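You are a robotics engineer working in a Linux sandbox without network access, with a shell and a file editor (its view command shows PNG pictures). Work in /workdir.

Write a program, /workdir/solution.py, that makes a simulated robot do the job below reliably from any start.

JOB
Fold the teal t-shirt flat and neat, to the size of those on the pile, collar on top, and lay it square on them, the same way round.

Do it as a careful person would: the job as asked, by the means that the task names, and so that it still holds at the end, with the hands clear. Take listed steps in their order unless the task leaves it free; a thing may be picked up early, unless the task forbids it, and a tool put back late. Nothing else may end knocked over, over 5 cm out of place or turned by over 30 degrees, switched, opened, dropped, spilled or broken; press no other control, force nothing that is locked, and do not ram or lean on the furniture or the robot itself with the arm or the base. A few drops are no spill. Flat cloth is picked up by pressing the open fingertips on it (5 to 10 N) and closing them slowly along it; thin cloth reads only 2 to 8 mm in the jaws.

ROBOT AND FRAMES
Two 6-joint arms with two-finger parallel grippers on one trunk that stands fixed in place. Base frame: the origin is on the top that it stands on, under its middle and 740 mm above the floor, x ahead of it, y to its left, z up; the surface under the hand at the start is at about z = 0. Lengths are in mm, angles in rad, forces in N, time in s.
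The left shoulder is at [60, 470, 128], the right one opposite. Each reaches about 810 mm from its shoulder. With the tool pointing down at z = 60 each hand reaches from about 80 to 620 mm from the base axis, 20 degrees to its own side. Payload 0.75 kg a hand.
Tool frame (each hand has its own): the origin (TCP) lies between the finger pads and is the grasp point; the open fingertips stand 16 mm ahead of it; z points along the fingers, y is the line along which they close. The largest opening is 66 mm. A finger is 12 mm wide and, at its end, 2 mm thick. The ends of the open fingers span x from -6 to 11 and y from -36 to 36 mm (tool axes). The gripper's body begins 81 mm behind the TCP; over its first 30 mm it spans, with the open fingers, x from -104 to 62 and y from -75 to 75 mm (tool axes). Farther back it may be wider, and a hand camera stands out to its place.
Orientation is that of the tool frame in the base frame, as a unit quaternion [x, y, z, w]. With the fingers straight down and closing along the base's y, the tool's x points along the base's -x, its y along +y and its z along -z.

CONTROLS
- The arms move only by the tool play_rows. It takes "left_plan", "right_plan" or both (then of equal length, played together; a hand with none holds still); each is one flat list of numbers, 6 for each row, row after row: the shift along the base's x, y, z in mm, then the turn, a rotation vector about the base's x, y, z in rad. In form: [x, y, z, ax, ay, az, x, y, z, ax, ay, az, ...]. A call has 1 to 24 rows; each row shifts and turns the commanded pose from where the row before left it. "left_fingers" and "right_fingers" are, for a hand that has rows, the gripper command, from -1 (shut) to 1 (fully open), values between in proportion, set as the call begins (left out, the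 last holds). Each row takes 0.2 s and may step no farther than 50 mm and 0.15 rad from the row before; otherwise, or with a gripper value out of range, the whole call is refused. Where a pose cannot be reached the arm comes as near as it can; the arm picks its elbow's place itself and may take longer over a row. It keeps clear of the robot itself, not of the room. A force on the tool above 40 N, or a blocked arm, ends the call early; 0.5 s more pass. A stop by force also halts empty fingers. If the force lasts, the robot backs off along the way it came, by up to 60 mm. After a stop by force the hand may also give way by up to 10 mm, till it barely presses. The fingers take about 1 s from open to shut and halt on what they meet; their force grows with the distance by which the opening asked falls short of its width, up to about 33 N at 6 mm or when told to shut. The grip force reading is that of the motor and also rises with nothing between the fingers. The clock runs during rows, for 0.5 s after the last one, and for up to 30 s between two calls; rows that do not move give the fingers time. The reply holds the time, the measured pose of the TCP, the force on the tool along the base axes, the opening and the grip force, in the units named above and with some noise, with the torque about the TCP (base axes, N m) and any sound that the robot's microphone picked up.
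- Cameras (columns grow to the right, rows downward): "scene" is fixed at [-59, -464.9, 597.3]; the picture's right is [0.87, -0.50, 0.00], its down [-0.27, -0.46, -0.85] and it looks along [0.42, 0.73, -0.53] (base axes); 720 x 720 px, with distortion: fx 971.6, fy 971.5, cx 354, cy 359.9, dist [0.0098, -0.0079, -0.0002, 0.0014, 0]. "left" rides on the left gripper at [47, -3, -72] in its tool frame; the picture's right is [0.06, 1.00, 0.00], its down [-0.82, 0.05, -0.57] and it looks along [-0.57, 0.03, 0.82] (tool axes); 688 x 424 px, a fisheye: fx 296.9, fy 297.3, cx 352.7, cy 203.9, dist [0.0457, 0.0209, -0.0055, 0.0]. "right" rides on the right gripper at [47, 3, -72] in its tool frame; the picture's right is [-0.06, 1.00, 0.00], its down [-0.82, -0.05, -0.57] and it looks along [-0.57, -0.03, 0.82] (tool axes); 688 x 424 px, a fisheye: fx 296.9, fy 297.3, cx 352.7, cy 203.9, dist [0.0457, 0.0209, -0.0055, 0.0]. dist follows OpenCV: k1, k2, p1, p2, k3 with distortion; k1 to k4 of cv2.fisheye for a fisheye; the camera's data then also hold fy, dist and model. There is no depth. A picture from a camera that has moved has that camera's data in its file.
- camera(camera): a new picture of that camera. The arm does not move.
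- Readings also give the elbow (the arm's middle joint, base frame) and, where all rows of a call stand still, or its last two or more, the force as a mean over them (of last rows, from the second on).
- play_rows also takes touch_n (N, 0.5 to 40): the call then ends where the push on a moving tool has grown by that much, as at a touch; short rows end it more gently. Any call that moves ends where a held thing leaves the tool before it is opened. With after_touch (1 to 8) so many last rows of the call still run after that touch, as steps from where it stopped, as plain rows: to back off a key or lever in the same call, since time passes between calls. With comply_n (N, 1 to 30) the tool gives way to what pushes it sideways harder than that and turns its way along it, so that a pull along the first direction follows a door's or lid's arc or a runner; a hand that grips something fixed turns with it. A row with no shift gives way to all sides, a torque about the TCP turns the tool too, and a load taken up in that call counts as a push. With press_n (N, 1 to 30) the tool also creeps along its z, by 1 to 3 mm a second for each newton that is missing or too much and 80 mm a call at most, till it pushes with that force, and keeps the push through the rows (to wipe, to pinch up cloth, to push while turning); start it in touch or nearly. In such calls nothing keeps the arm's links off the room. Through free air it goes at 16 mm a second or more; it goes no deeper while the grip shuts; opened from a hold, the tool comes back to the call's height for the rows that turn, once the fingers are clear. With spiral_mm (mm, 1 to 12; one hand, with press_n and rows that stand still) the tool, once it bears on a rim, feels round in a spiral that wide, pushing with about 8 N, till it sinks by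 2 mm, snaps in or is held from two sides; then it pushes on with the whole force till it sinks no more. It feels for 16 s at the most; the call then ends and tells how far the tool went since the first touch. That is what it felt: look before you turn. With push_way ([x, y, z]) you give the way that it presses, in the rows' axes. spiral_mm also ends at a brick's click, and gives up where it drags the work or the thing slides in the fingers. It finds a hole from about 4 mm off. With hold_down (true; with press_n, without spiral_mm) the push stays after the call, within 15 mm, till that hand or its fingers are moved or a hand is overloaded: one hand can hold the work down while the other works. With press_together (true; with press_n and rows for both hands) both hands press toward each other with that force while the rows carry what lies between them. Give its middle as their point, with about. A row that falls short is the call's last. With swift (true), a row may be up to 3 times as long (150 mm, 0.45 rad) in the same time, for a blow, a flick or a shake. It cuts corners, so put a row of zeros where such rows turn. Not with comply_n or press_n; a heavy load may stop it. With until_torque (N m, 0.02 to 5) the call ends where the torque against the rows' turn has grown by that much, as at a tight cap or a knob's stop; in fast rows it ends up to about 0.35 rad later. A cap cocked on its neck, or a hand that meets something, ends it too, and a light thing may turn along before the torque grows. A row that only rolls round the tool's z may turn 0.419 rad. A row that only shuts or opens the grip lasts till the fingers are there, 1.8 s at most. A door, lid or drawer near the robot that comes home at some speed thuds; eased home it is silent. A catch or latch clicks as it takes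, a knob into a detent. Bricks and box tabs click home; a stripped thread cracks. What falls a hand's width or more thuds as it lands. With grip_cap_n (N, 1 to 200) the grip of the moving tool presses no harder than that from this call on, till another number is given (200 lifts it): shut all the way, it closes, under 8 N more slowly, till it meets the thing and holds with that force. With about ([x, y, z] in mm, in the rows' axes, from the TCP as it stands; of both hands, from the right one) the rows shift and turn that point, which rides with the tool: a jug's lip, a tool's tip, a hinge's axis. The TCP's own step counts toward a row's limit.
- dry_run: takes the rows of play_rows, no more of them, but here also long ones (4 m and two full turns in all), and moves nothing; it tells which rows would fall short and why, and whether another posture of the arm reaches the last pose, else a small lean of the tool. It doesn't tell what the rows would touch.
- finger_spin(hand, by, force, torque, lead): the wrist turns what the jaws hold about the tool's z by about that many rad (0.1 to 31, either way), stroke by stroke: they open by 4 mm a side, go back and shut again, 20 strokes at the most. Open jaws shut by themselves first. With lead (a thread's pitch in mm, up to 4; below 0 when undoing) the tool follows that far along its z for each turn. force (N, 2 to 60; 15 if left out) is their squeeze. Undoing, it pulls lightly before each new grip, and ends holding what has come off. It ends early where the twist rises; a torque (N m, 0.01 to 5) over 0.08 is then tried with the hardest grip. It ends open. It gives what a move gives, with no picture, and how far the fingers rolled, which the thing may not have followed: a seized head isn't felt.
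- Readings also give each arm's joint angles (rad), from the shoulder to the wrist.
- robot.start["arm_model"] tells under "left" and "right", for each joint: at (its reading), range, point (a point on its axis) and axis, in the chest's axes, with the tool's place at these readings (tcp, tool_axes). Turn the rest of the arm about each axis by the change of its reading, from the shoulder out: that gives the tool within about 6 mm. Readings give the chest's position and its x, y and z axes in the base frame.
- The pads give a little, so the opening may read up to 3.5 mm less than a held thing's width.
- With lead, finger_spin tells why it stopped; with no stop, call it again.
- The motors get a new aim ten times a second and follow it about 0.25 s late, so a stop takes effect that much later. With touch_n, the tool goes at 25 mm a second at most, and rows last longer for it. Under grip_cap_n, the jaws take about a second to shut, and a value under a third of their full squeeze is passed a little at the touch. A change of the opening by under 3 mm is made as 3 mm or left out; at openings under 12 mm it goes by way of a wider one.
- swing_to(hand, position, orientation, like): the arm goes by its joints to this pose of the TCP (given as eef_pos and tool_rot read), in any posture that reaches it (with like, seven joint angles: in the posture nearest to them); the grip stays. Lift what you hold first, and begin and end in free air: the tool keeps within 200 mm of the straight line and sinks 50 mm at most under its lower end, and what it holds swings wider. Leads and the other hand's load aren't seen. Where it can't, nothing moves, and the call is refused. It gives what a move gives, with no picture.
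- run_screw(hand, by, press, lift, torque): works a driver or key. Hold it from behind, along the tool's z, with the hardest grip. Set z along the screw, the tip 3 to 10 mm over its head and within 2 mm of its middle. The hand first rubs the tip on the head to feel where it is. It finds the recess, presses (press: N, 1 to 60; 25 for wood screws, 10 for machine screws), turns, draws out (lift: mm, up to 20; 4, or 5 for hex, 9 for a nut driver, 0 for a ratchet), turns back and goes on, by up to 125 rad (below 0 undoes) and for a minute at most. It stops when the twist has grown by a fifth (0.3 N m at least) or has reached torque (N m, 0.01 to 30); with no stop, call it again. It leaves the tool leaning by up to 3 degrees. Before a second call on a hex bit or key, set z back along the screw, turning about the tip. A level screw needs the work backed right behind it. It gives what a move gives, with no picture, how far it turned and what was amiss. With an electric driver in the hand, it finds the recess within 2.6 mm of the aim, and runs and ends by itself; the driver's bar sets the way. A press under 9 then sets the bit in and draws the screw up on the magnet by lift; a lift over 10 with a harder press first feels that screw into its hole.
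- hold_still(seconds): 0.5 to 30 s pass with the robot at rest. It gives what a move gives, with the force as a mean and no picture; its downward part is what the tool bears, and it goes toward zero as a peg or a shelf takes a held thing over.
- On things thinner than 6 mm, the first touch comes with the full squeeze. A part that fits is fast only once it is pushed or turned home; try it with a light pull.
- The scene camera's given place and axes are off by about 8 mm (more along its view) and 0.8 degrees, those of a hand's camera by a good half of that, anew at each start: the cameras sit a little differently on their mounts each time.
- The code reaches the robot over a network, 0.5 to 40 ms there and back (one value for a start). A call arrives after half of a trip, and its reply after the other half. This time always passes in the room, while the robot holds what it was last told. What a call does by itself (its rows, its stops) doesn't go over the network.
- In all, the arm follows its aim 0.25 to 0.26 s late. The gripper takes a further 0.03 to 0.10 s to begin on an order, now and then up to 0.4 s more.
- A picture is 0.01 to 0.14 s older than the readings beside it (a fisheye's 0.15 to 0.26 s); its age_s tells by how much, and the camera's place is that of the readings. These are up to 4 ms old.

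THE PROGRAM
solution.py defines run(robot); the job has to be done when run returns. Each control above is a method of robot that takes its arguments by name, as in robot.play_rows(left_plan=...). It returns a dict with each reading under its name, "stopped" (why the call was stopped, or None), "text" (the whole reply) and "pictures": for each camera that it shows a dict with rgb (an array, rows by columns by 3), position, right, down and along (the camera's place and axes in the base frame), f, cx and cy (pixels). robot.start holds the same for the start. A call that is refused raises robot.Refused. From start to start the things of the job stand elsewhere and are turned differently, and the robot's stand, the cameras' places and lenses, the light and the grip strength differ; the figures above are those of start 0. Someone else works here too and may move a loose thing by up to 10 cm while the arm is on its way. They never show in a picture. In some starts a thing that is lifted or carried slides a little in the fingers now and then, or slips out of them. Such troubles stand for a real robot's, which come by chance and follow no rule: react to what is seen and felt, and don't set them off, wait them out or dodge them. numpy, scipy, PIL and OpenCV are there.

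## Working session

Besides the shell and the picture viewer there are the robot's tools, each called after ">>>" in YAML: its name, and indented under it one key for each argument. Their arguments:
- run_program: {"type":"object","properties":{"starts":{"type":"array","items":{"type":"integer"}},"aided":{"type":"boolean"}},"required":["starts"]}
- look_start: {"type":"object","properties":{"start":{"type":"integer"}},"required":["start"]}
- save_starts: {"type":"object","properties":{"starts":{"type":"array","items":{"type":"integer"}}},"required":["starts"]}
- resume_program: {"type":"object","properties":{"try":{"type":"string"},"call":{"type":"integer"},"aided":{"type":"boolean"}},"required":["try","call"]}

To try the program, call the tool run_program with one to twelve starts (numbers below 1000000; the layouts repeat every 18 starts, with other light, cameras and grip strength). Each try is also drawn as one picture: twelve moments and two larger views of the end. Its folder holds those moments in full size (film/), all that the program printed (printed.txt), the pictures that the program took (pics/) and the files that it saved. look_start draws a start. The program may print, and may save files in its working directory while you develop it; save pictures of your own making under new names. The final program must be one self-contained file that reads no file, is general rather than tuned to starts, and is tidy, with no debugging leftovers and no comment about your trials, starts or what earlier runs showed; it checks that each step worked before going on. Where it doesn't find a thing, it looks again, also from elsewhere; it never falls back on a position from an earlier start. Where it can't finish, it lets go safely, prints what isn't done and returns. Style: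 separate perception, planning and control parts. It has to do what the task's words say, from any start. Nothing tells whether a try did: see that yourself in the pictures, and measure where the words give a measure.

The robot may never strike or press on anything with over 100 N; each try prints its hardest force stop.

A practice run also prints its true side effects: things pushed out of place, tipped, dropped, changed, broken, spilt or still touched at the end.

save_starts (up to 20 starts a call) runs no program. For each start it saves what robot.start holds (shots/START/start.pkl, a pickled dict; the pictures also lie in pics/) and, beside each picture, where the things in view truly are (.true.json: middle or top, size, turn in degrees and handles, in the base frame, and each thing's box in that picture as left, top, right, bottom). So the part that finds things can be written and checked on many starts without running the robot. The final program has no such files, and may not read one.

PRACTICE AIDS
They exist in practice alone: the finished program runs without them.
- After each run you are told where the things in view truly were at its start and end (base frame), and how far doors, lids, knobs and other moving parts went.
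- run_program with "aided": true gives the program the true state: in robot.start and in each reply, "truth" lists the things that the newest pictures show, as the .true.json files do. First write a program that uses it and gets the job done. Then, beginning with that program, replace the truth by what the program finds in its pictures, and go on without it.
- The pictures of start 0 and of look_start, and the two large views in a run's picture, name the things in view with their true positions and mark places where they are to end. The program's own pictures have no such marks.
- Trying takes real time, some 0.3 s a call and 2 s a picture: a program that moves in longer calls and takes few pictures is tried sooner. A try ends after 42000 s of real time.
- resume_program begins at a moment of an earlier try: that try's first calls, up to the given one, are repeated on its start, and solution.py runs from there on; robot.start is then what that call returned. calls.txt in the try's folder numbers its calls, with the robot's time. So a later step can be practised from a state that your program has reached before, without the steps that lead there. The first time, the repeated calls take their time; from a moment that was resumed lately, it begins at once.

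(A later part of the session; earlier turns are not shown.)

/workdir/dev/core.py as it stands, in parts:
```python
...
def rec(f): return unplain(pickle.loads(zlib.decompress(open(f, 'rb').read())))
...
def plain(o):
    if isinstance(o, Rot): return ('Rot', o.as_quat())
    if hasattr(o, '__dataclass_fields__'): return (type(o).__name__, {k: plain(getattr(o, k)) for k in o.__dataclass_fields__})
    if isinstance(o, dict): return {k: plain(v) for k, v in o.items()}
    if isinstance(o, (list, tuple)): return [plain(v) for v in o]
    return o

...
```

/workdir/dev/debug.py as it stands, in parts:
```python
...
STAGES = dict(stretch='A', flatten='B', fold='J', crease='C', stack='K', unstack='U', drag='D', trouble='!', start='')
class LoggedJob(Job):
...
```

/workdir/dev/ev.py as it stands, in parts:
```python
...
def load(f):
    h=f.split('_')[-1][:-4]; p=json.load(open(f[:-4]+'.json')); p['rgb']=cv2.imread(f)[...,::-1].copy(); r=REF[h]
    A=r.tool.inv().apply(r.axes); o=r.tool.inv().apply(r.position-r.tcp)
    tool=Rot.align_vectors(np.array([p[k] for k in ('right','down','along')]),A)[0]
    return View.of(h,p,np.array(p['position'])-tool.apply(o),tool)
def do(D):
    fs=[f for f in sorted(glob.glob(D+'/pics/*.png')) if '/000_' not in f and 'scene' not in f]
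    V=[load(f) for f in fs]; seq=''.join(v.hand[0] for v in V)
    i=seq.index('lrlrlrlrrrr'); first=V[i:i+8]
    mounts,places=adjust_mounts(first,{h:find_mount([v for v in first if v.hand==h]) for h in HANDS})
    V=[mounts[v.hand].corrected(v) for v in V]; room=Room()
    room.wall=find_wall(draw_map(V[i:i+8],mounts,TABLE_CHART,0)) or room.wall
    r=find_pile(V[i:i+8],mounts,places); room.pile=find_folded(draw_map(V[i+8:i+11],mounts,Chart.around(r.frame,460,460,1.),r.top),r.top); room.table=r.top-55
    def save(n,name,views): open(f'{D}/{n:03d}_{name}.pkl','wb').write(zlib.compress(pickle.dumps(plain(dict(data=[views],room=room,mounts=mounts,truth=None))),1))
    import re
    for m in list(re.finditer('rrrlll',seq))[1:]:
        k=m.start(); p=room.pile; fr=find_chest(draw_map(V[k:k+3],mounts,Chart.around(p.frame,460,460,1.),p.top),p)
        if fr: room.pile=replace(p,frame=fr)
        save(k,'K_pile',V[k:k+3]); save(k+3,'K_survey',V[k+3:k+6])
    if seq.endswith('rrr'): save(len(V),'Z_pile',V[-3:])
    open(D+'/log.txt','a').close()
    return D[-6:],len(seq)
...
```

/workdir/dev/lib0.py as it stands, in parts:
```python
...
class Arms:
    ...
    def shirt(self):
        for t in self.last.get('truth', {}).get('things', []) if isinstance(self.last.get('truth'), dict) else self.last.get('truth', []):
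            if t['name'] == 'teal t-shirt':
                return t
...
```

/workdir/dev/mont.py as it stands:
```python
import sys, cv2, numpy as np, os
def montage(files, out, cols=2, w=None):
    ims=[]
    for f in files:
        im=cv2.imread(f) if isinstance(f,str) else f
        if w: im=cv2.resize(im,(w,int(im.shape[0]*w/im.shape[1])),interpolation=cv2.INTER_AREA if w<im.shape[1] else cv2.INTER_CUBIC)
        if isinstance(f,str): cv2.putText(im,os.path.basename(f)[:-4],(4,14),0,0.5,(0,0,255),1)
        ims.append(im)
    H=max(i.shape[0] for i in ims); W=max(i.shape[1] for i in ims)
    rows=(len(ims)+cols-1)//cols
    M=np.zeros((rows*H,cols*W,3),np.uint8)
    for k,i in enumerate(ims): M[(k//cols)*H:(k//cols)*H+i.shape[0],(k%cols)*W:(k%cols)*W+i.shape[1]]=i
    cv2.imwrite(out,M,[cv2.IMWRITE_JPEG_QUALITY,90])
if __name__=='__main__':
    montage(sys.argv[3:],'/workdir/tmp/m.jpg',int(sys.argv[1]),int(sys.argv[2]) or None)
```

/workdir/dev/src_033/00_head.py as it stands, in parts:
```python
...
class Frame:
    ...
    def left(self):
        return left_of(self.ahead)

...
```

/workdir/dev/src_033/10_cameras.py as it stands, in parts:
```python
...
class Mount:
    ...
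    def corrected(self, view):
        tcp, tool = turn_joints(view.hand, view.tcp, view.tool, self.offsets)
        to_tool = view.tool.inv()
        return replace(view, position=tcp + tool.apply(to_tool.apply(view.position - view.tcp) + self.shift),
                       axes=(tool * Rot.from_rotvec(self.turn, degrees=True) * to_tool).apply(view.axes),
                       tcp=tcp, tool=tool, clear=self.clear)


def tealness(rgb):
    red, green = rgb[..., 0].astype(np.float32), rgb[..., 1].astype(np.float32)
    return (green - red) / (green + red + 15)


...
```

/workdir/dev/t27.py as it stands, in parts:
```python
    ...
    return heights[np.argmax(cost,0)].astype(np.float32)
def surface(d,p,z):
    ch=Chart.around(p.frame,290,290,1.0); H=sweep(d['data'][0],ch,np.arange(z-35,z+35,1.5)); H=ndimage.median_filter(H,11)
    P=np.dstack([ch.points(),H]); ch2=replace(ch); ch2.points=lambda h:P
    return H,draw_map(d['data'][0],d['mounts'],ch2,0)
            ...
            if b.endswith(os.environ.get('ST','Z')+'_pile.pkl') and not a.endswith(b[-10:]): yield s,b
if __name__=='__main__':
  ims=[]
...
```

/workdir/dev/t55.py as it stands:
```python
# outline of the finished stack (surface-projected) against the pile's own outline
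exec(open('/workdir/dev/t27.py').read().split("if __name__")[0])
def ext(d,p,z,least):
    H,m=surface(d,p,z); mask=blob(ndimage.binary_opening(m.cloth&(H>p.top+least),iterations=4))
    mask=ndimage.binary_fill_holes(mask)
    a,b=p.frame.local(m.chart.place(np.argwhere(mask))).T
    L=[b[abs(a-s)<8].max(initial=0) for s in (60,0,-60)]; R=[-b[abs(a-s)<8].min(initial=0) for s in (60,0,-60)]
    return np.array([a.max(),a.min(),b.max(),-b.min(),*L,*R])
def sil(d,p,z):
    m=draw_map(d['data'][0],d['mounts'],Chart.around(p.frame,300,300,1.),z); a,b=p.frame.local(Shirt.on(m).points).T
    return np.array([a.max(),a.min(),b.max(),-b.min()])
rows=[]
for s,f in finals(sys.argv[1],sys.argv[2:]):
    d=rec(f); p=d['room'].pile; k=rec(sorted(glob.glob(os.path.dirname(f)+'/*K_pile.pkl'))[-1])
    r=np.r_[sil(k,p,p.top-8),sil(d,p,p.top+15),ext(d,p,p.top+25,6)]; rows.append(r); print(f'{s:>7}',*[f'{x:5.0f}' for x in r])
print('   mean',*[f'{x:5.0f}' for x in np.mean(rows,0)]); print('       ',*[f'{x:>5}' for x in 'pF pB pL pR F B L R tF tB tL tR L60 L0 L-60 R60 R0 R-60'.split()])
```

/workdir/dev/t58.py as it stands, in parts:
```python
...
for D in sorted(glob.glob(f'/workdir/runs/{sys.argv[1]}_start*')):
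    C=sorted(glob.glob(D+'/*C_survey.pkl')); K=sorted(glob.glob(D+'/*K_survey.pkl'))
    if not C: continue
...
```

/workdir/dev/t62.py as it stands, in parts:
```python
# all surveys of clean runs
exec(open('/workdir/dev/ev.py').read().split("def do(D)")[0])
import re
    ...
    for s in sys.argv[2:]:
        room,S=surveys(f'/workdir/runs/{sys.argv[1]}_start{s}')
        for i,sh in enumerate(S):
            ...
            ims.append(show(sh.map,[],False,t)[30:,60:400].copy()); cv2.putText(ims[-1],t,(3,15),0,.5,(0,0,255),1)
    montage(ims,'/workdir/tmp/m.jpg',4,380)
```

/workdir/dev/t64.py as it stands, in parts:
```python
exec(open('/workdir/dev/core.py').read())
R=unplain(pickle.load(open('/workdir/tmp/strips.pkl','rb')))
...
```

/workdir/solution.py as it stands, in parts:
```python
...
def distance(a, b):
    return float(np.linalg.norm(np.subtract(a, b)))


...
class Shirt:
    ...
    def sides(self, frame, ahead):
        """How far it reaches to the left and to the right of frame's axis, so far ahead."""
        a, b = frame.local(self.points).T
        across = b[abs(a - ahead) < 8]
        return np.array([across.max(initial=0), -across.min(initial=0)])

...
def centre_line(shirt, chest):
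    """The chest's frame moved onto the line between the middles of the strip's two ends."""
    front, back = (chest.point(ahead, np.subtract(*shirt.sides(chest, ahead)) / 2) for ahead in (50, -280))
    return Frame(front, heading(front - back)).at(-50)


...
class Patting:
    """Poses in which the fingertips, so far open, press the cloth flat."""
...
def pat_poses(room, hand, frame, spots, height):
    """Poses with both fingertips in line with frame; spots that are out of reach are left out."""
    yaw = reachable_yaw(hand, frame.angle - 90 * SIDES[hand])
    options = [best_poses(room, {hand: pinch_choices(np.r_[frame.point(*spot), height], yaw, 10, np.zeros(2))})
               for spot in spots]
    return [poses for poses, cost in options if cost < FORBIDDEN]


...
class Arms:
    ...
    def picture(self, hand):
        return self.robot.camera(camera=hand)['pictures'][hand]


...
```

```bash
cd /workdir/dev; cat debug.py; cat build.sh; cat e22.py; python3 - <<'E'
import json,glob
f=sorted(glob.glob('/workdir/shots/*/pics/000_right.true.json'))[0]
for c in ('scene','left','right'):
  for t in json.load(open(f.replace('right',c)))['things']:
    if 'shirt' in t['name']: print(t)
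E
```

```text
# ---------------------------------------------------------------- development only
import pickle, time, zlib
T0 = time.time()
LAYOUT = {(312,22):0,(338,93):1,(220,99):2,(220,106):3,(330,46):4,(225,177):5,(305,108):6,(219,73):7,(205,139):8,(335,42):9,(285,159):10,(327,42):11,(327,69):12,(286,-5):13,(317,104):14,(342,35):15,(266,68):16,(322,146):17}
def plain(o):
    if isinstance(o, Rot): return ('Rot', o.as_quat())
    if hasattr(o, '__dataclass_fields__'): return (type(o).__name__, {k: plain(getattr(o, k)) for k in o.__dataclass_fields__})
    if isinstance(o, dict): return {k: plain(v) for k, v in o.items()}
    if isinstance(o, (list, tuple)): return [plain(v) for v in o]
    return o
def log(*a):
    with open('log.txt', 'a') as f: print(*a, file=f)
np.set_printoptions(suppress=True, precision=1, linewidth=200)
STAGES = dict(stretch='A', flatten='B', fold='J', crease='C', stack='K', unstack='U', drag='D', trouble='!', start='')
class LoggedJob(Job):
    def work_on_shirt(self):
        self.worker.stage = dict(stretch='B', flatten='J', fold='C', crease='K').get(self.history[-1], 'A')
        super().work_on_shirt()
    def look_at_stack(self):
        self.worker.stage = 'Y' if self.worker.stage == 'Z' else 'Z'
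        return super().look_at_stack()
def logged(name):
    f = globals()[name]
    def g(*a):
        r = f(*a); log('   ', name, np.round(r, 2)); return r
    globals()[name] = g
logged('stacking_error'); logged('strip_error')
class Logged(Worker):
    count = 0
    stage = ''
    truth = None
    def __init__(self, robot):
        super().__init__(robot)
        self.truth = robot.start.get('truth')
        def picture(hand):
            r = robot.camera(camera=hand)
            self.truth = r.get('truth')
            return r['pictures'][hand]
        self.arms.picture = picture
        play = self.arms.play
        rows = robot.play_rows
        class Proxy:
            start = robot.start
            def __getattr__(_, name): return getattr(robot, name)
            def play_rows(_, **k):
                r = rows(**k)
                with open('moves.pkl', 'ab') as f: pickle.dump((self.stage, k, {a: b for a, b in r.items() if a not in ('pictures', 'truth')}), f)
                return r
        with open('moves.pkl', 'ab') as f: pickle.dump(('start', {}, {a: b for a, b in robot.start.items() if a not in ('pictures', 'truth')}), f)
        self.arms.robot = Proxy()
        def played(*a, **k):
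            try: play(*a, **k)
            finally:
                for key, v in self.arms.reading.items():
                    if 'reach' in key or 'sound' in key or 'heard' in key: log('   !!', self.stage, self.arms.reading['t'], key[:30], str(v)[:110])
        self.arms.play = played
    def own(self):
        for t in self.truth or []:
            if 'own_corners' in t: return t
    def note(self, what, *data):
        a = self.arms
        s = f"{self.stage} {what} t={a.reading['t']} w={time.time()-T0:.0f}"
        if what in ('pressed', 'shut', 'lifted', 'at'):
            for h, p in data[0].items():
                q = a.pose(h)
                s += f" | {h[0]} {np.round(p.tip).astype(int)} e={q.tip - p.tip} yaw={q.yaw:.0f} tilt={np.round(q.tilt).astype(int)} g={a.gap(h)} F={np.round(a.reading[h+'_force']).astype(int)}"
            log(s)
            if what == 'shut': self.legs = 0
            if what == 'at':
                self.legs += 1
                if self.stage + str(self.legs) in getattr(self, 'scenes', ''): self.scene()
            return
        if what == 'plan': self.stage = STAGES[data[0].name]
        if what == 'plan': return log(s, data[0].name, 'cost', round(data[1]), 'end', [np.round(w.tip) for w in data[0].legs[-1][0][-1].values()])
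        if what == 'aim': s += f" shift={np.ravel(data[2])} differs={100 * np.array(data[3])}"
        t = self.own()
        if what in ('survey', 'scene') and t: s += f" open={t['lies_open']} top={t['top_z']} own={np.round(t['own_corners']).astype(int).tolist()} neck={t['neck']}"
        log(s)
        self.count += 1
        data = list(data)
        with open(f'{self.count:03d}_{self.stage}_{what}.pkl', 'wb') as f:
            f.write(zlib.compress(pickle.dumps(plain(dict(data=data, room=self.room, mounts=self.mounts, truth=self.truth))), 1))
    def scene(self):
        p = self.arms.picture('scene')
        cv2.imwrite(f'{self.count:03d}_{self.stage}_scene{self.arms.reading["t"]}.jpg', p['rgb'][..., ::-1])
        t = self.own()
        if t: log(self.stage, 'scene', f"top={t['top_z']} own={np.round(t['own_corners']).astype(int).tolist()} neck={t['neck']}")
#!/bin/bash
cd /workdir/dev; cat src/[0-4]*.py debug.py "$@" > ../solution.py

MOST_STEPS = 11
ORDER = [0, 1, 3, 4, 5, 6, 7, 9, 12, 13, 15, 16]
class Job22(LoggedJob):
    def top(self):
        W = self.worker; W.scene(); t = W.own()
        return t and round(t['top_z'] - self.room.table)
    def work_on_shirt(self):
        W = self.worker
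        W.stage = dict(stretch='B', flatten='J', fold='K').get(self.history[-1], 'A')
        if self.history[-1] == 'fold' and self.crease:
            W.stage = 'C'; shirt = W.survey(); chest = find_chest(shirt.map, self.room.pile); h = W.own()['top_z'] - self.room.table
            pats = plan_creasing(self.room, shirt, chest)
            W.pat(pats, 64); self.out += ['strip', len(pats), round(h), self.top()]
        super().work_on_shirt()
    def check_stack(self):
        W = self.worker; W.stage = 'Z'; W.legs = 0
        pile = self.room.pile; self.out += ['stack', self.top()]
        chest = find_chest(W.look_at_pile(pile, pile.top + FOLDED_HEIGHT), pile)
        W.stage = 'Y'; pats = plan_smoothing(self.room, chest)
        W.pat(pats, 46); self.out += [self.top()]
        W.look_at_pile(pile, pile.top + FOLDED_HEIGHT); self.out += [self.top(), len(pats)]
        self.missing = None
def run(robot):
    global FLARE
    W = Logged(robot); W.scenes = 'K3'
    k = 1
    if W.own():
        n = LAYOUT[min(LAYOUT, key=lambda q: distance(q, W.own()['centre'][:2]))]
        k = ORDER.index(n) if n in ORDER else 0
    FLARE = (10, 10, 6)[k % 3]
    job = Job22(W); job.out = []; job.crease = k % 3 > 0
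    log('variant', FLARE, k % 3)
    job.run()
    print(FLARE, ''.join(STAGES[d] for d in job.history), *job.out)
{'name': 'teal t-shirt', 'centre': [312.0, 22.0, 24.0], 'corners': [[367.0, -72.0, 4.0], [411.0, 88.0, 34.0], [201.0, 86.0, 11.0], [201.0, -67.0, 6.0]], 'top_z': 69.0, 'own_corners': [[281.0, 36.0, 1.0], [272.0, 12.0, 1.0], [329.0, -67.0, 1.0], [214.0, 90.0, 1.0]], 'lies_open': 0.25, 'neck': [322.0, 68.0, 1.0], 'box': [281, 436, 558, 696]}
{'name': 'folded teal t-shirt', 'centre': [137.0, -228.0, 49.0], 'corners': [[55.0, -335.0, 48.0], [253.0, -284.0, 54.0], [188.0, -110.0, 56.0], [6.0, -204.0, 49.0]], 'top_z': 60.0, 'box': [367, 706, 466, 728]}
{'name': 'folded teal t-shirt', 'centre': [143.0, -226.0, 29.0], 'corners': [[64.0, -335.0, 30.0], [260.0, -281.0, 33.0], [191.0, -108.0, 36.0], [13.0, -205.0, 31.0]], 'top_z': 39.0}
{'name': 'folded teal t-shirt', 'centre': [135.0, -223.0, 9.0], 'corners': [[52.0, -327.0, 11.0], [248.0, -282.0, 16.0], [188.0, -108.0, 17.0], [7.0, -196.0, 12.0]], 'top_z': 19.0}
{'name': 'teal t-shirt', 'centre': [312.0, 22.0, 24.0], 'corners': [[367.0, -72.0, 4.0], [411.0, 88.0, 34.0], [201.0, 86.0, 11.0], [201.0, -67.0, 6.0]], 'top_z': 69.0, 'own_corners': [[281.0, 36.0, 1.0], [272.0, 12.0, 1.0], [329.0, -67.0, 1.0], [214.0, 90.0, 1.0]], 'lies_open': 0.25, 'neck': [322.0, 68.0, 1.0], 'box': [109, -77, 327, 166]}
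{'name': 'folded teal t-shirt', 'centre': [137.0, -228.0, 49.0], 'corners': [[55.0, -335.0, 48.0], [253.0, -284.0, 54.0], [188.0, -110.0, 56.0], [6.0, -204.0, 49.0]], 'top_z': 60.0, 'box': [9, -119, 131, 48]}
{'name': 'folded teal t-shirt', 'centre': [143.0, -226.0, 29.0], 'corners': [[64.0, -335.0, 30.0], [260.0, -281.0, 33.0], [191.0, -108.0, 36.0], [13.0, -205.0, 31.0]], 'top_z': 39.0, 'box': [14, -125, 149, 53]}
{'name': 'folded teal t-shirt', 'centre': [135.0, -223.0, 9.0], 'corners': [[52.0, -327.0, 11.0], [248.0, -282.0, 16.0], [188.0, -108.0, 17.0], [7.0, -196.0, 12.0]], 'top_z': 19.0, 'box': [27, -129, 160, 41]}
{'name': 'teal t-shirt', 'centre': [312.0, 22.0, 24.0], 'corners': [[367.0, -72.0, 4.0], [411.0, 88.0, 34.0], [201.0, 86.0, 11.0], [201.0, -67.0, 6.0]], 'top_z': 69.0, 'own_corners': [[281.0, 36.0, 1.0], [272.0, 12.0, 1.0], [329.0, -67.0, 1.0], [214.0, 90.0, 1.0]], 'lies_open': 0.25, 'neck': [322.0, 68.0, 1.0], 'box': [386, -98, 639, 168]}
{'name': 'folded teal t-shirt', 'centre': [137.0, -228.0, 49.0], 'corners': [[55.0, -335.0, 48.0], [253.0, -284.0, 54.0], [188.0, -110.0, 56.0], [6.0, -204.0, 49.0]], 'top_z': 60.0, 'box': [54, -160, 400, 41]}
{'name': 'folded teal t-shirt', 'centre': [143.0, -226.0, 29.0], 'corners': [[64.0, -335.0, 30.0], [260.0, -281.0, 33.0], [191.0, -108.0, 36.0], [13.0, -205.0, 31.0]], 'top_z': 39.0, 'box': [186, -113, 398, 10]}
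{'name': 'folded teal t-shirt', 'centre': [135.0, -223.0, 9.0], 'corners': [[52.0, -327.0, 11.0], [248.0, -282.0, 16.0], [188.0, -108.0, 17.0], [7.0, -196.0, 12.0]], 'top_z': 19.0}
```

```bash
cd /workdir/dev; cut -c1-150 ../runs/033_start552124/calls.txt | sed -n 80,160p
```

```text
80 169.7 s play_rows
81 171.0 s play_rows
82 172.0 s play_rows
83 173.6 s play_rows
84 179.7 s play_rows
85 181.6 s play_rows
86 181.6 s camera
87 185.0 s play_rows
88 185.0 s camera
89 188.1 s play_rows
90 188.1 s camera
91 191.7 s play_rows
92 195.9 s play_rows
93 196.8 s play_rows
94 198.2 s play_rows
95 199.9 s play_rows
96 201.2 s play_rows
97 202.7 s play_rows
98 204.1 s play_rows
99 205.8 s play_rows
100 207.1 s play_rows
101 208.6 s play_rows
102 210.1 s play_rows
103 211.8 s play_rows
104 213.1 s play_rows
105 214.6 s play_rows
106 215.9 s play_rows
107 217.7 s play_rows
108 219.0 s play_rows
109 220.5 s play_rows
110 221.8 s play_rows
111 223.6 s play_rows
112 224.9 s play_rows
113 226.4 s play_rows
114 227.7 s play_rows
115 229.5 s play_rows
116 230.8 s play_rows
117 235.7 s play_rows
118 235.7 s camera
119 237.9 s play_rows
120 237.9 s camera
121 240.1 s play_rows
122 240.1 s camera
123 243.6 s play_rows
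124 243.6 s camera
125 246.7 s play_rows
126 246.7 s camera
127 249.8 s play_rows
128 249.8 s camera
129 258.3 s play_rows
130 258.3 s camera
131 258.3 s camera
132 259.7 s play_rows
133 260.8 s play_rows
134 262.4 s play_rows
135 265.5 s play_rows
136 266.8 s play_rows
137 270.1 s play_rows
138 273.5 s play_rows
139 274.8 s play_rows
140 276.3 s play_rows
141 279.2 s play_rows
142 280.8 s play_rows
143 281.7 s play_rows
144 283.3 s play_rows
145 289.2 s play_rows
146 289.2 s camera
147 291.4 s play_rows
148 291.4 s camera
149 293.6 s play_rows
150 293.6 s camera
151 297.0 s play_rows
152 302.2 s play_rows
153 303.1 s play_rows
154 304.4 s play_rows
155 306.1 s play_rows
156 307.4 s play_rows
157 309.0 s play_rows
158 310.3 s play_rows
159 312.0 s play_rows
160 313.4 s play_rows
```

```bash
cd /workdir/dev; grep -h "C pressed" ../runs/032_start{21027,531520,900408}/log.txt | cut -c1-140; python3 - <<'E'
exec(open('/workdir/dev/core.py').read())
ims=[]
for f in sorted(glob.glob('/workdir/runs/033_start*/film/*.png')):
    t=int(f.split('_')[-1][:-5])
    if 196<t<236 and '833713' not in f:
        im=cv2.imread(f)
        m=ndimage.binary_opening(tealness(im[...,::-1])>.22,iterations=3); r,c=np.argwhere(m).mean(0).astype(int)
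        im=cv2.copyMakeBorder(im,250,250,250,250,0)[r+60:r+420,c+20:c+480].copy(); cv2.putText(im,f[22:],(4,20),0,.6,(0,0,255),2); ims.append(im)
montage(ims,'/workdir/tmp/m.jpg',4,400)
E
```

```text
C pressed t=200.0 w=1594 | l [458 162  12] e=[  0.7  -0.9 -15.1] yaw=-87 tilt=[1 0] g=62.8 F=[ 2 -1 12]
C pressed t=205.8 w=1637 | l [323 152  12] e=[ -0.7  -2.  -15. ] yaw=-86 tilt=[ 1 -2] g=62.6 F=[-1  1 14]
C pressed t=211.7 w=1670 | l [188 143  12] e=[  0.9  -2.2 -15.1] yaw=-86 tilt=[ 1 -1] g=62.4 F=[0 0 8]
C pressed t=217.7 w=1714 | l [198  11  12] e=[  1.2  -2.9 -15.6] yaw=-86 tilt=[ 0 -1] g=62.2 F=[ 1 -1 11]
C pressed t=223.5 w=1754 | l [332  21  12] e=[  0.9  -1.3 -14.6] yaw=-86 tilt=[ 1 -1] g=62.4 F=[-1  0  9]
C pressed t=229.4 w=1793 | l [467  30  12] e=[  1.5  -0.2 -12.8] yaw=-86 tilt=[  1 -10] g=62.6 F=[-1  1  9]
C pressed t=189.0 w=1591 | l [447 164  16] e=[  0.3  -0.4 -14.5] yaw=-85 tilt=[1 0] g=62.9 F=[ 1 -1 11]
C pressed t=195.0 w=1640 | l [313 152  16] e=[  1.3  -3.2 -14.6] yaw=-85 tilt=[ 1 -1] g=62.9 F=[ 0  0 11]
C pressed t=200.8 w=1676 | l [178 140  16] e=[  0.3  -2.1 -15. ] yaw=-85 tilt=[ 1 -1] g=62.9 F=[1 0 8]
C pressed t=206.6 w=1710 | l [191   6  16] e=[  1.3  -2.9 -15.2] yaw=-85 tilt=[ 0 -1] g=62.9 F=[ 1 -1 12]
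C pressed t=212.4 w=1746 | l [325  18  16] e=[  1.2  -1.7 -14.8] yaw=-85 tilt=[ 1 -1] g=62.9 F=[-1  0  9]
C pressed t=218.3 w=1783 | l [460  31  16] e=[  2.3  -3.5 -12.4] yaw=-85 tilt=[ 1 -7] g=62.9 F=[0 0 5]
C pressed t=200.8 w=1634 | l [463 166  11] e=[  0.4  -0.7 -15.8] yaw=-86 tilt=[ 1 -1] g=63.1 F=[-1  1  5]
C pressed t=206.7 w=1666 | l [329 156  11] e=[  0.4  -1.9 -14.5] yaw=-86 tilt=[ 1 -1] g=63.0 F=[1 0 6]
C pressed t=212.6 w=1701 | l [194 146  11] e=[  0.6  -2.7 -15.2] yaw=-86 tilt=[ 1 -2] g=63.0 F=[ 0  1 14]
C pressed t=218.5 w=1747 | l [203  20  11] e=[  0.7  -2.1 -14.1] yaw=-86 tilt=[ 0 -1] g=62.9 F=[-1  1 12]
C pressed t=224.4 w=1800 | l [338  30  11] e=[  1.7  -3.1 -14.6] yaw=-86 tilt=[ 1 -1] g=62.9 F=[0 0 8]
C pressed t=230.3 w=1873 | l [473  41  11] e=[  2.4  -1.8 -14.6] yaw=-86 tilt=[ 1 -7] g=63.1 F=[ 5 -4 12]
```

View /workdir/tmp/m.jpg

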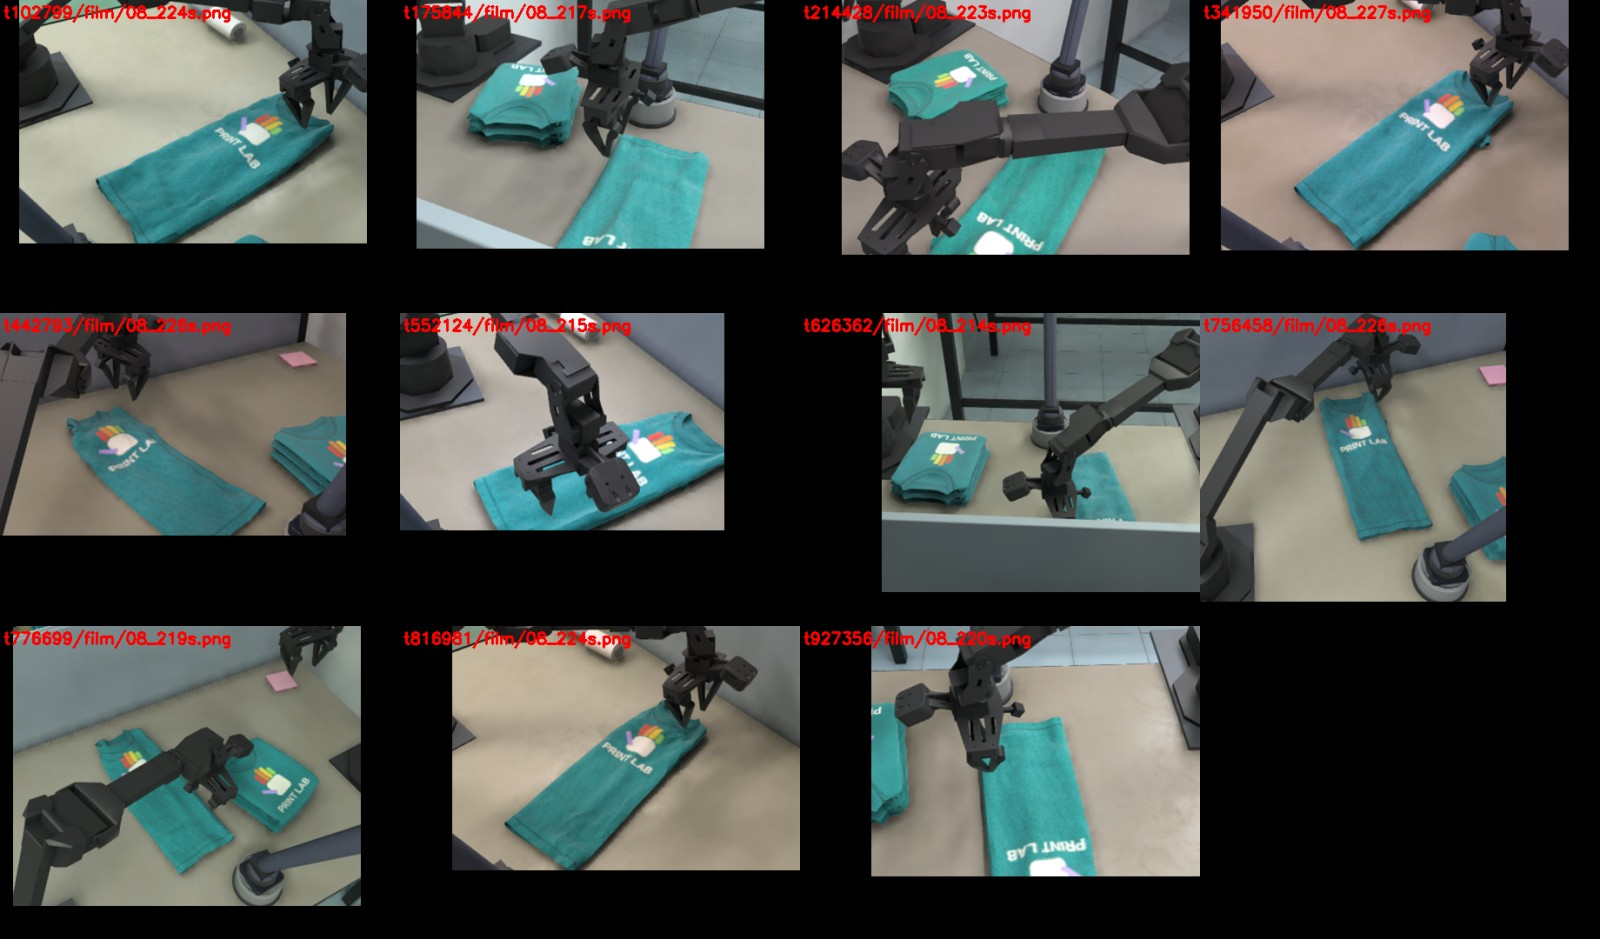

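```bash
cd /workdir/dev; cat > t65.py <<'E'
exec(open('/workdir/dev/ev.py').read().split("def do(D)")[0])
exec(open('/workdir/dev/t27.py').read().split("def surface")[0].split('\n',1)[1])
def do(D):
    fs=[f for f in sorted(glob.glob(D+'/pics/*.png')) if '/000_' not in f and 'scene' not in f]
    d=rec(sorted(glob.glob(D+'/*K_survey.pkl'))[0]); mounts,room=d['mounts'],d['room']
    k=int(sorted(glob.glob(D+'/*K_survey.pkl'))[0].split('/')[-1][:3])
    V=[load(f) for f in fs[k+3:k+5]]; V=[mounts[v.hand].corrected(v) for v in V]
    out=[]
    for v in V:
        im=v.rgb[...,::-1].copy(); cv2.putText(im,D[-6:]+v.hand,(100,30),0,1,(0,0,255),2); out.append(im)
    return out
if __name__=='__main__':
    R=Pool(4).map(do,[f'/workdir/runs/{sys.argv[1]}_start{s}' for s in sys.argv[2:]])
    montage(sum(R,[]),'/workdir/tmp/m.jpg',4,400)
E
python3 t65.py 033 102799 552124 626362 776699 175844 214428 341950 442793
```

```text
(no output)
```

View /workdir/tmp/m.jpg

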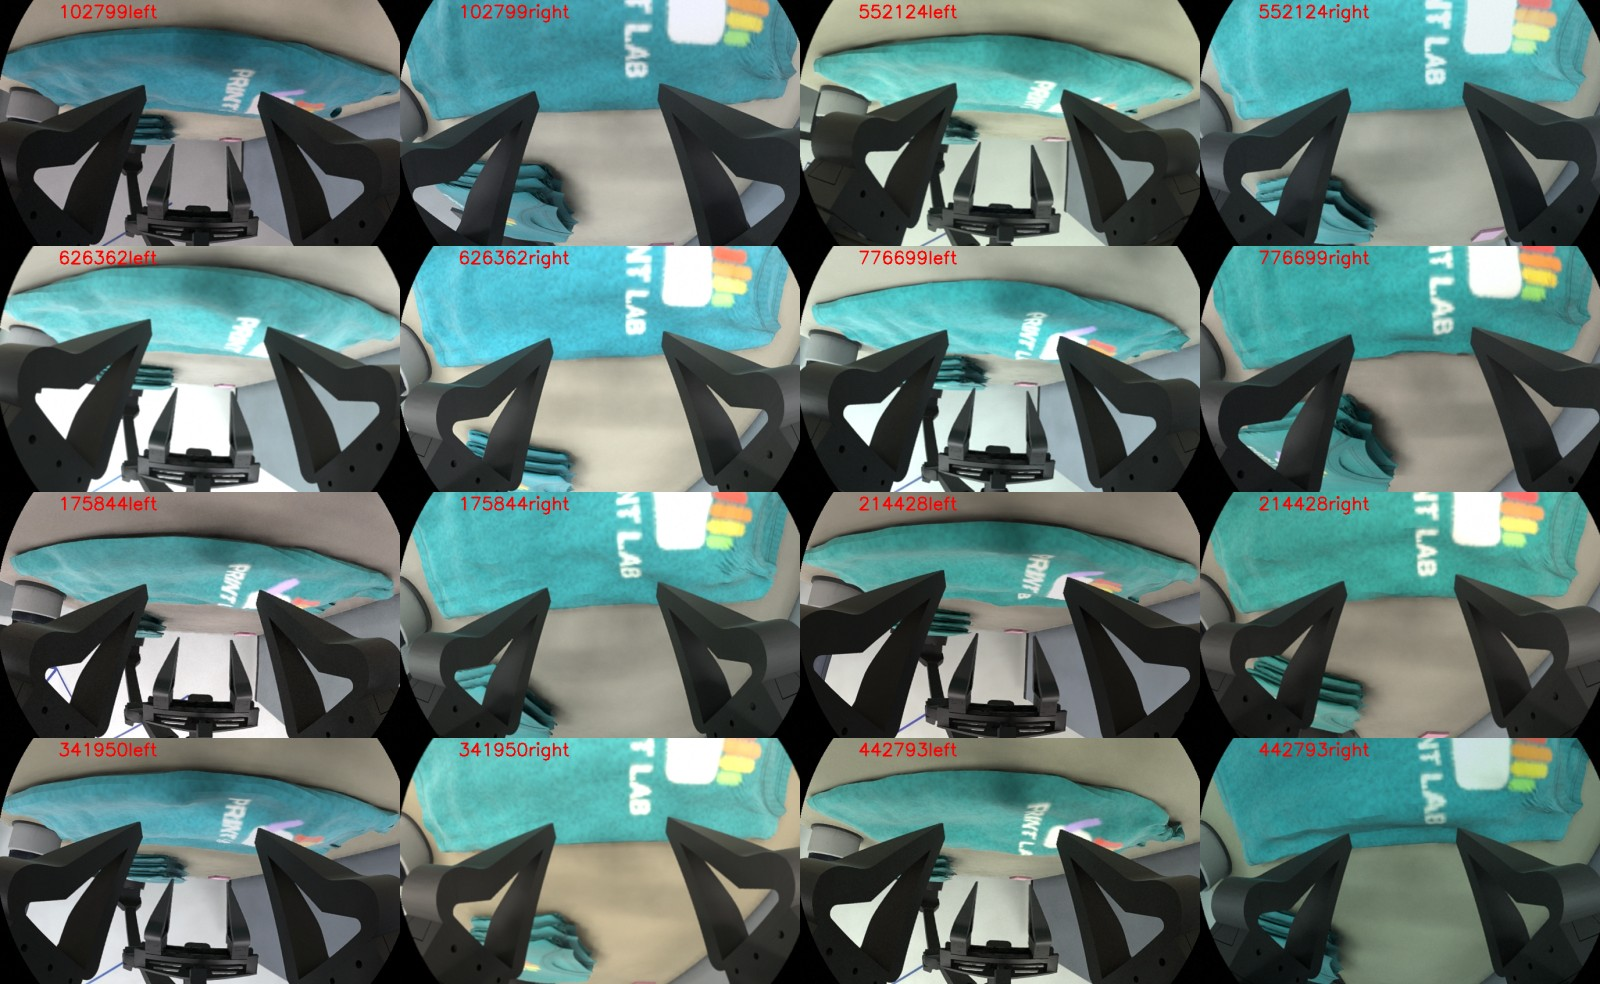

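```bash
cd /workdir/dev; cat > mk23.py <<'E'
exec(open('/workdir/dev/core.py').read())
import base64
S={}
for s in sys.argv[2:]:
    d=rec(sorted(glob.glob(f'/workdir/runs/{sys.argv[1]}_start{s}/*K_pile.pkl'))[0])
    S[tuple(d['room'].pile.frame.origin)]=plain([d['room'],d['mounts']])
open('states.py','w').write('import base64\nSTATES = '+repr(base64.b64encode(zlib.compress(pickle.dumps(S))))+'\n')
E
python3 mk23.py 033 552124 102799 626362; ls -la states.py
cat > e23.py <<'E'

def unplain(o):
    if isinstance(o, tuple) and len(o) == 2 and isinstance(o[0], str):
        if o[0] == 'Rot': return Rot.from_quat(o[1])
        cls = globals()[o[0]]
        return cls(**{k: unplain(v) for k, v in o[1].items() if k in cls.__dataclass_fields__})
    if isinstance(o, dict): return {k: unplain(v) for k, v in o.items()}
    if isinstance(o, list): return [unplain(v) for v in o]
    return o
def plan_creasing(room, shirt, chest):
    lane = shirt.sides(chest, -room.pile.length / 2).mean() - 11
    spots = [(a, side * lane) for side in (1, -1) for a in (50, -25, -105, -185, -265)[::side]]
    return Patting('crease', pat_poses(room, 'left', centre_line(shirt, chest), spots, room.table + 18), 40)
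class W23(Logged):
    def note(self, what, *data):
        super().note(what, *data)
        if what == 'pressed' and self.stage == 'C': self.arms.picture('left')
def run(robot):
    W = W23(robot)
    S = pickle.loads(zlib.decompress(base64.b64decode(STATES)))
    W.arms.picture('right')
    top = max([t for t in W.truth if 'folded' in t['name']], key=lambda t: t['top_z'])
    W.room, W.mounts = unplain(S[min(S, key=lambda q: distance(q, top['centre'][:2]))])
    W.room.table = top['top_z'] - 61
    W.arms.offsets = {h: m.offsets for h, m in W.mounts.items()}
    job = LoggedJob(W); job.history = ['start', 'fold']
    job.run()
    print(''.join(STAGES[d] for d in job.history))
E
./build.sh states.py e23.py; python3 -c "import ast;ast.parse(open('/workdir/solution.py').read())"; cut -c1-150 ../runs/033_start102799/calls.txt | sed -n 80,92p; python3 - <<'E'
exec(open('/workdir/dev/core.py').read())
for f in ['009_C_survey','008_J_aim']:
  d=rec(f'/workdir/runs/032_start852003/{f}.pkl'); print([(t['name'],t['top_z']) for t in d['truth']], d['room'].table)
E
```

```text
-rw-r--r-- 1 agent agent 32655 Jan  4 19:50 states.py
80 167.4 s play_rows
81 168.8 s play_rows
82 170.4 s play_rows
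83 172.0 s play_rows
84 178.0 s play_rows
85 179.9 s play_rows
86 179.9 s camera
87 183.2 s play_rows
88 183.2 s camera
89 186.3 s play_rows
90 186.3 s camera
91 189.8 s play_rows
92 193.9 s play_rowsTraceback (most recent call last):
  File "<stdin>", line 3, in <module>
KeyError: 'top_z'
```

```bash
cd /workdir/dev; python3 - <<'E'
exec(open('/workdir/dev/core.py').read())
for f in glob.glob('/workdir/runs/032_start*/*C_survey.pkl'):
  d=rec(f); print(max([t['top_z'] for t in d['truth'] if 'folded' in t['name']])- d['room'].table)
E
```

```text
58.12021999886123
61.30958569937708
60.6027464227425
59.977057555724436
59.061782730040846
59.7599438368855
59.522116795738455
61.016801204660524
```

>>> resume_program:
  try: "033_start552124"
  call: 84
  aided: true

```text
start 552124: the program ran to its end; ended at 399 s after 142 calls; force stops 0; side effects: none; picture: runs/034_start552124/film.png
truly, at the start (base frame, mm): teal t-shirt middle [285.0, 159.0, 17.0], its own corners (two of the hem, then the upper outer ends) [[251.0, 159.0, -6.0], [254.0, 133.0, -6.0], [340.0, 87.0, -6.0], [168.0, 179.0, -7.0]], the middle of its top edge [274.0, 206.0, -6.0], 25% lying open; folded teal t-shirt middle [142.0, -214.0, 41.0]; lint roller middle [452.0, 598.0, 18.0], turned -76.0 degrees; folded teal t-shirt middle [148.0, -212.0, 22.0]; folded teal t-shirt middle [140.0, -210.0, 2.0]
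truly, at the end (base frame, mm): teal t-shirt middle [117.0, -220.0, 54.0], its own corners (two of the hem, then the upper outer ends) [[191.0, -148.0, 53.0], [196.0, -235.0, 50.0], [127.0, -151.0, 60.0], [158.0, -243.0, 52.0]], the middle of its top edge [224.0, -165.0, 54.0], 26% lying open; folded teal t-shirt middle [139.0, -217.0, 35.0]; folded teal t-shirt middle [147.0, -214.0, 18.0]; folded teal t-shirt middle [140.0, -210.0, 1.0]; lint roller middle [452.0, 598.0, 18.0], turned -76.0 degrees; sticky notes middle [565.0, -406.0, -3.0], turned -93.0 degrees
Done.
JCK
```

```bash
cd /workdir/dev; ST=Y python3 t27.py 034; cp ../tmp/m.jpg ../tmp/m2.jpg; ST=Y python3 t55.py 034; cat > t66.py <<'E'
exec(open('/workdir/dev/core.py').read())
fs=[f for f in sorted(glob.glob(f'/workdir/runs/{sys.argv[1]}_start*/pics/*left.png')) if '/000_' not in f][3:3+int(sys.argv[2])]
montage([cv2.imread(f)[0:300,120:580] for f in fs]+[cv2.imread('/workdir/tmp/m2.jpg')[:,:530]],'/workdir/tmp/m.jpg',4,400)
E
python3 t66.py 034 10
```

```text
552124 L10 h[11 22 28] sd 4.8 print [-4  5] 2 err 17 thick 26 neck [96, 13] hem [[72, 42], [42, -39]] sl [[13, 65], [4, -31]]
 552124   114  -109    94    92   111  -127    95    82   112  -103    92    84    91    90    89    82    79    82
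   mean   114  -109    94    92   111  -127    95    82   112  -103    92    84    91    90    89    82    79    82
           pF    pB    pL    pR     F     B     L     R    tF    tB    tL    tR   L60    L0  L-60   R60    R0  R-60
```

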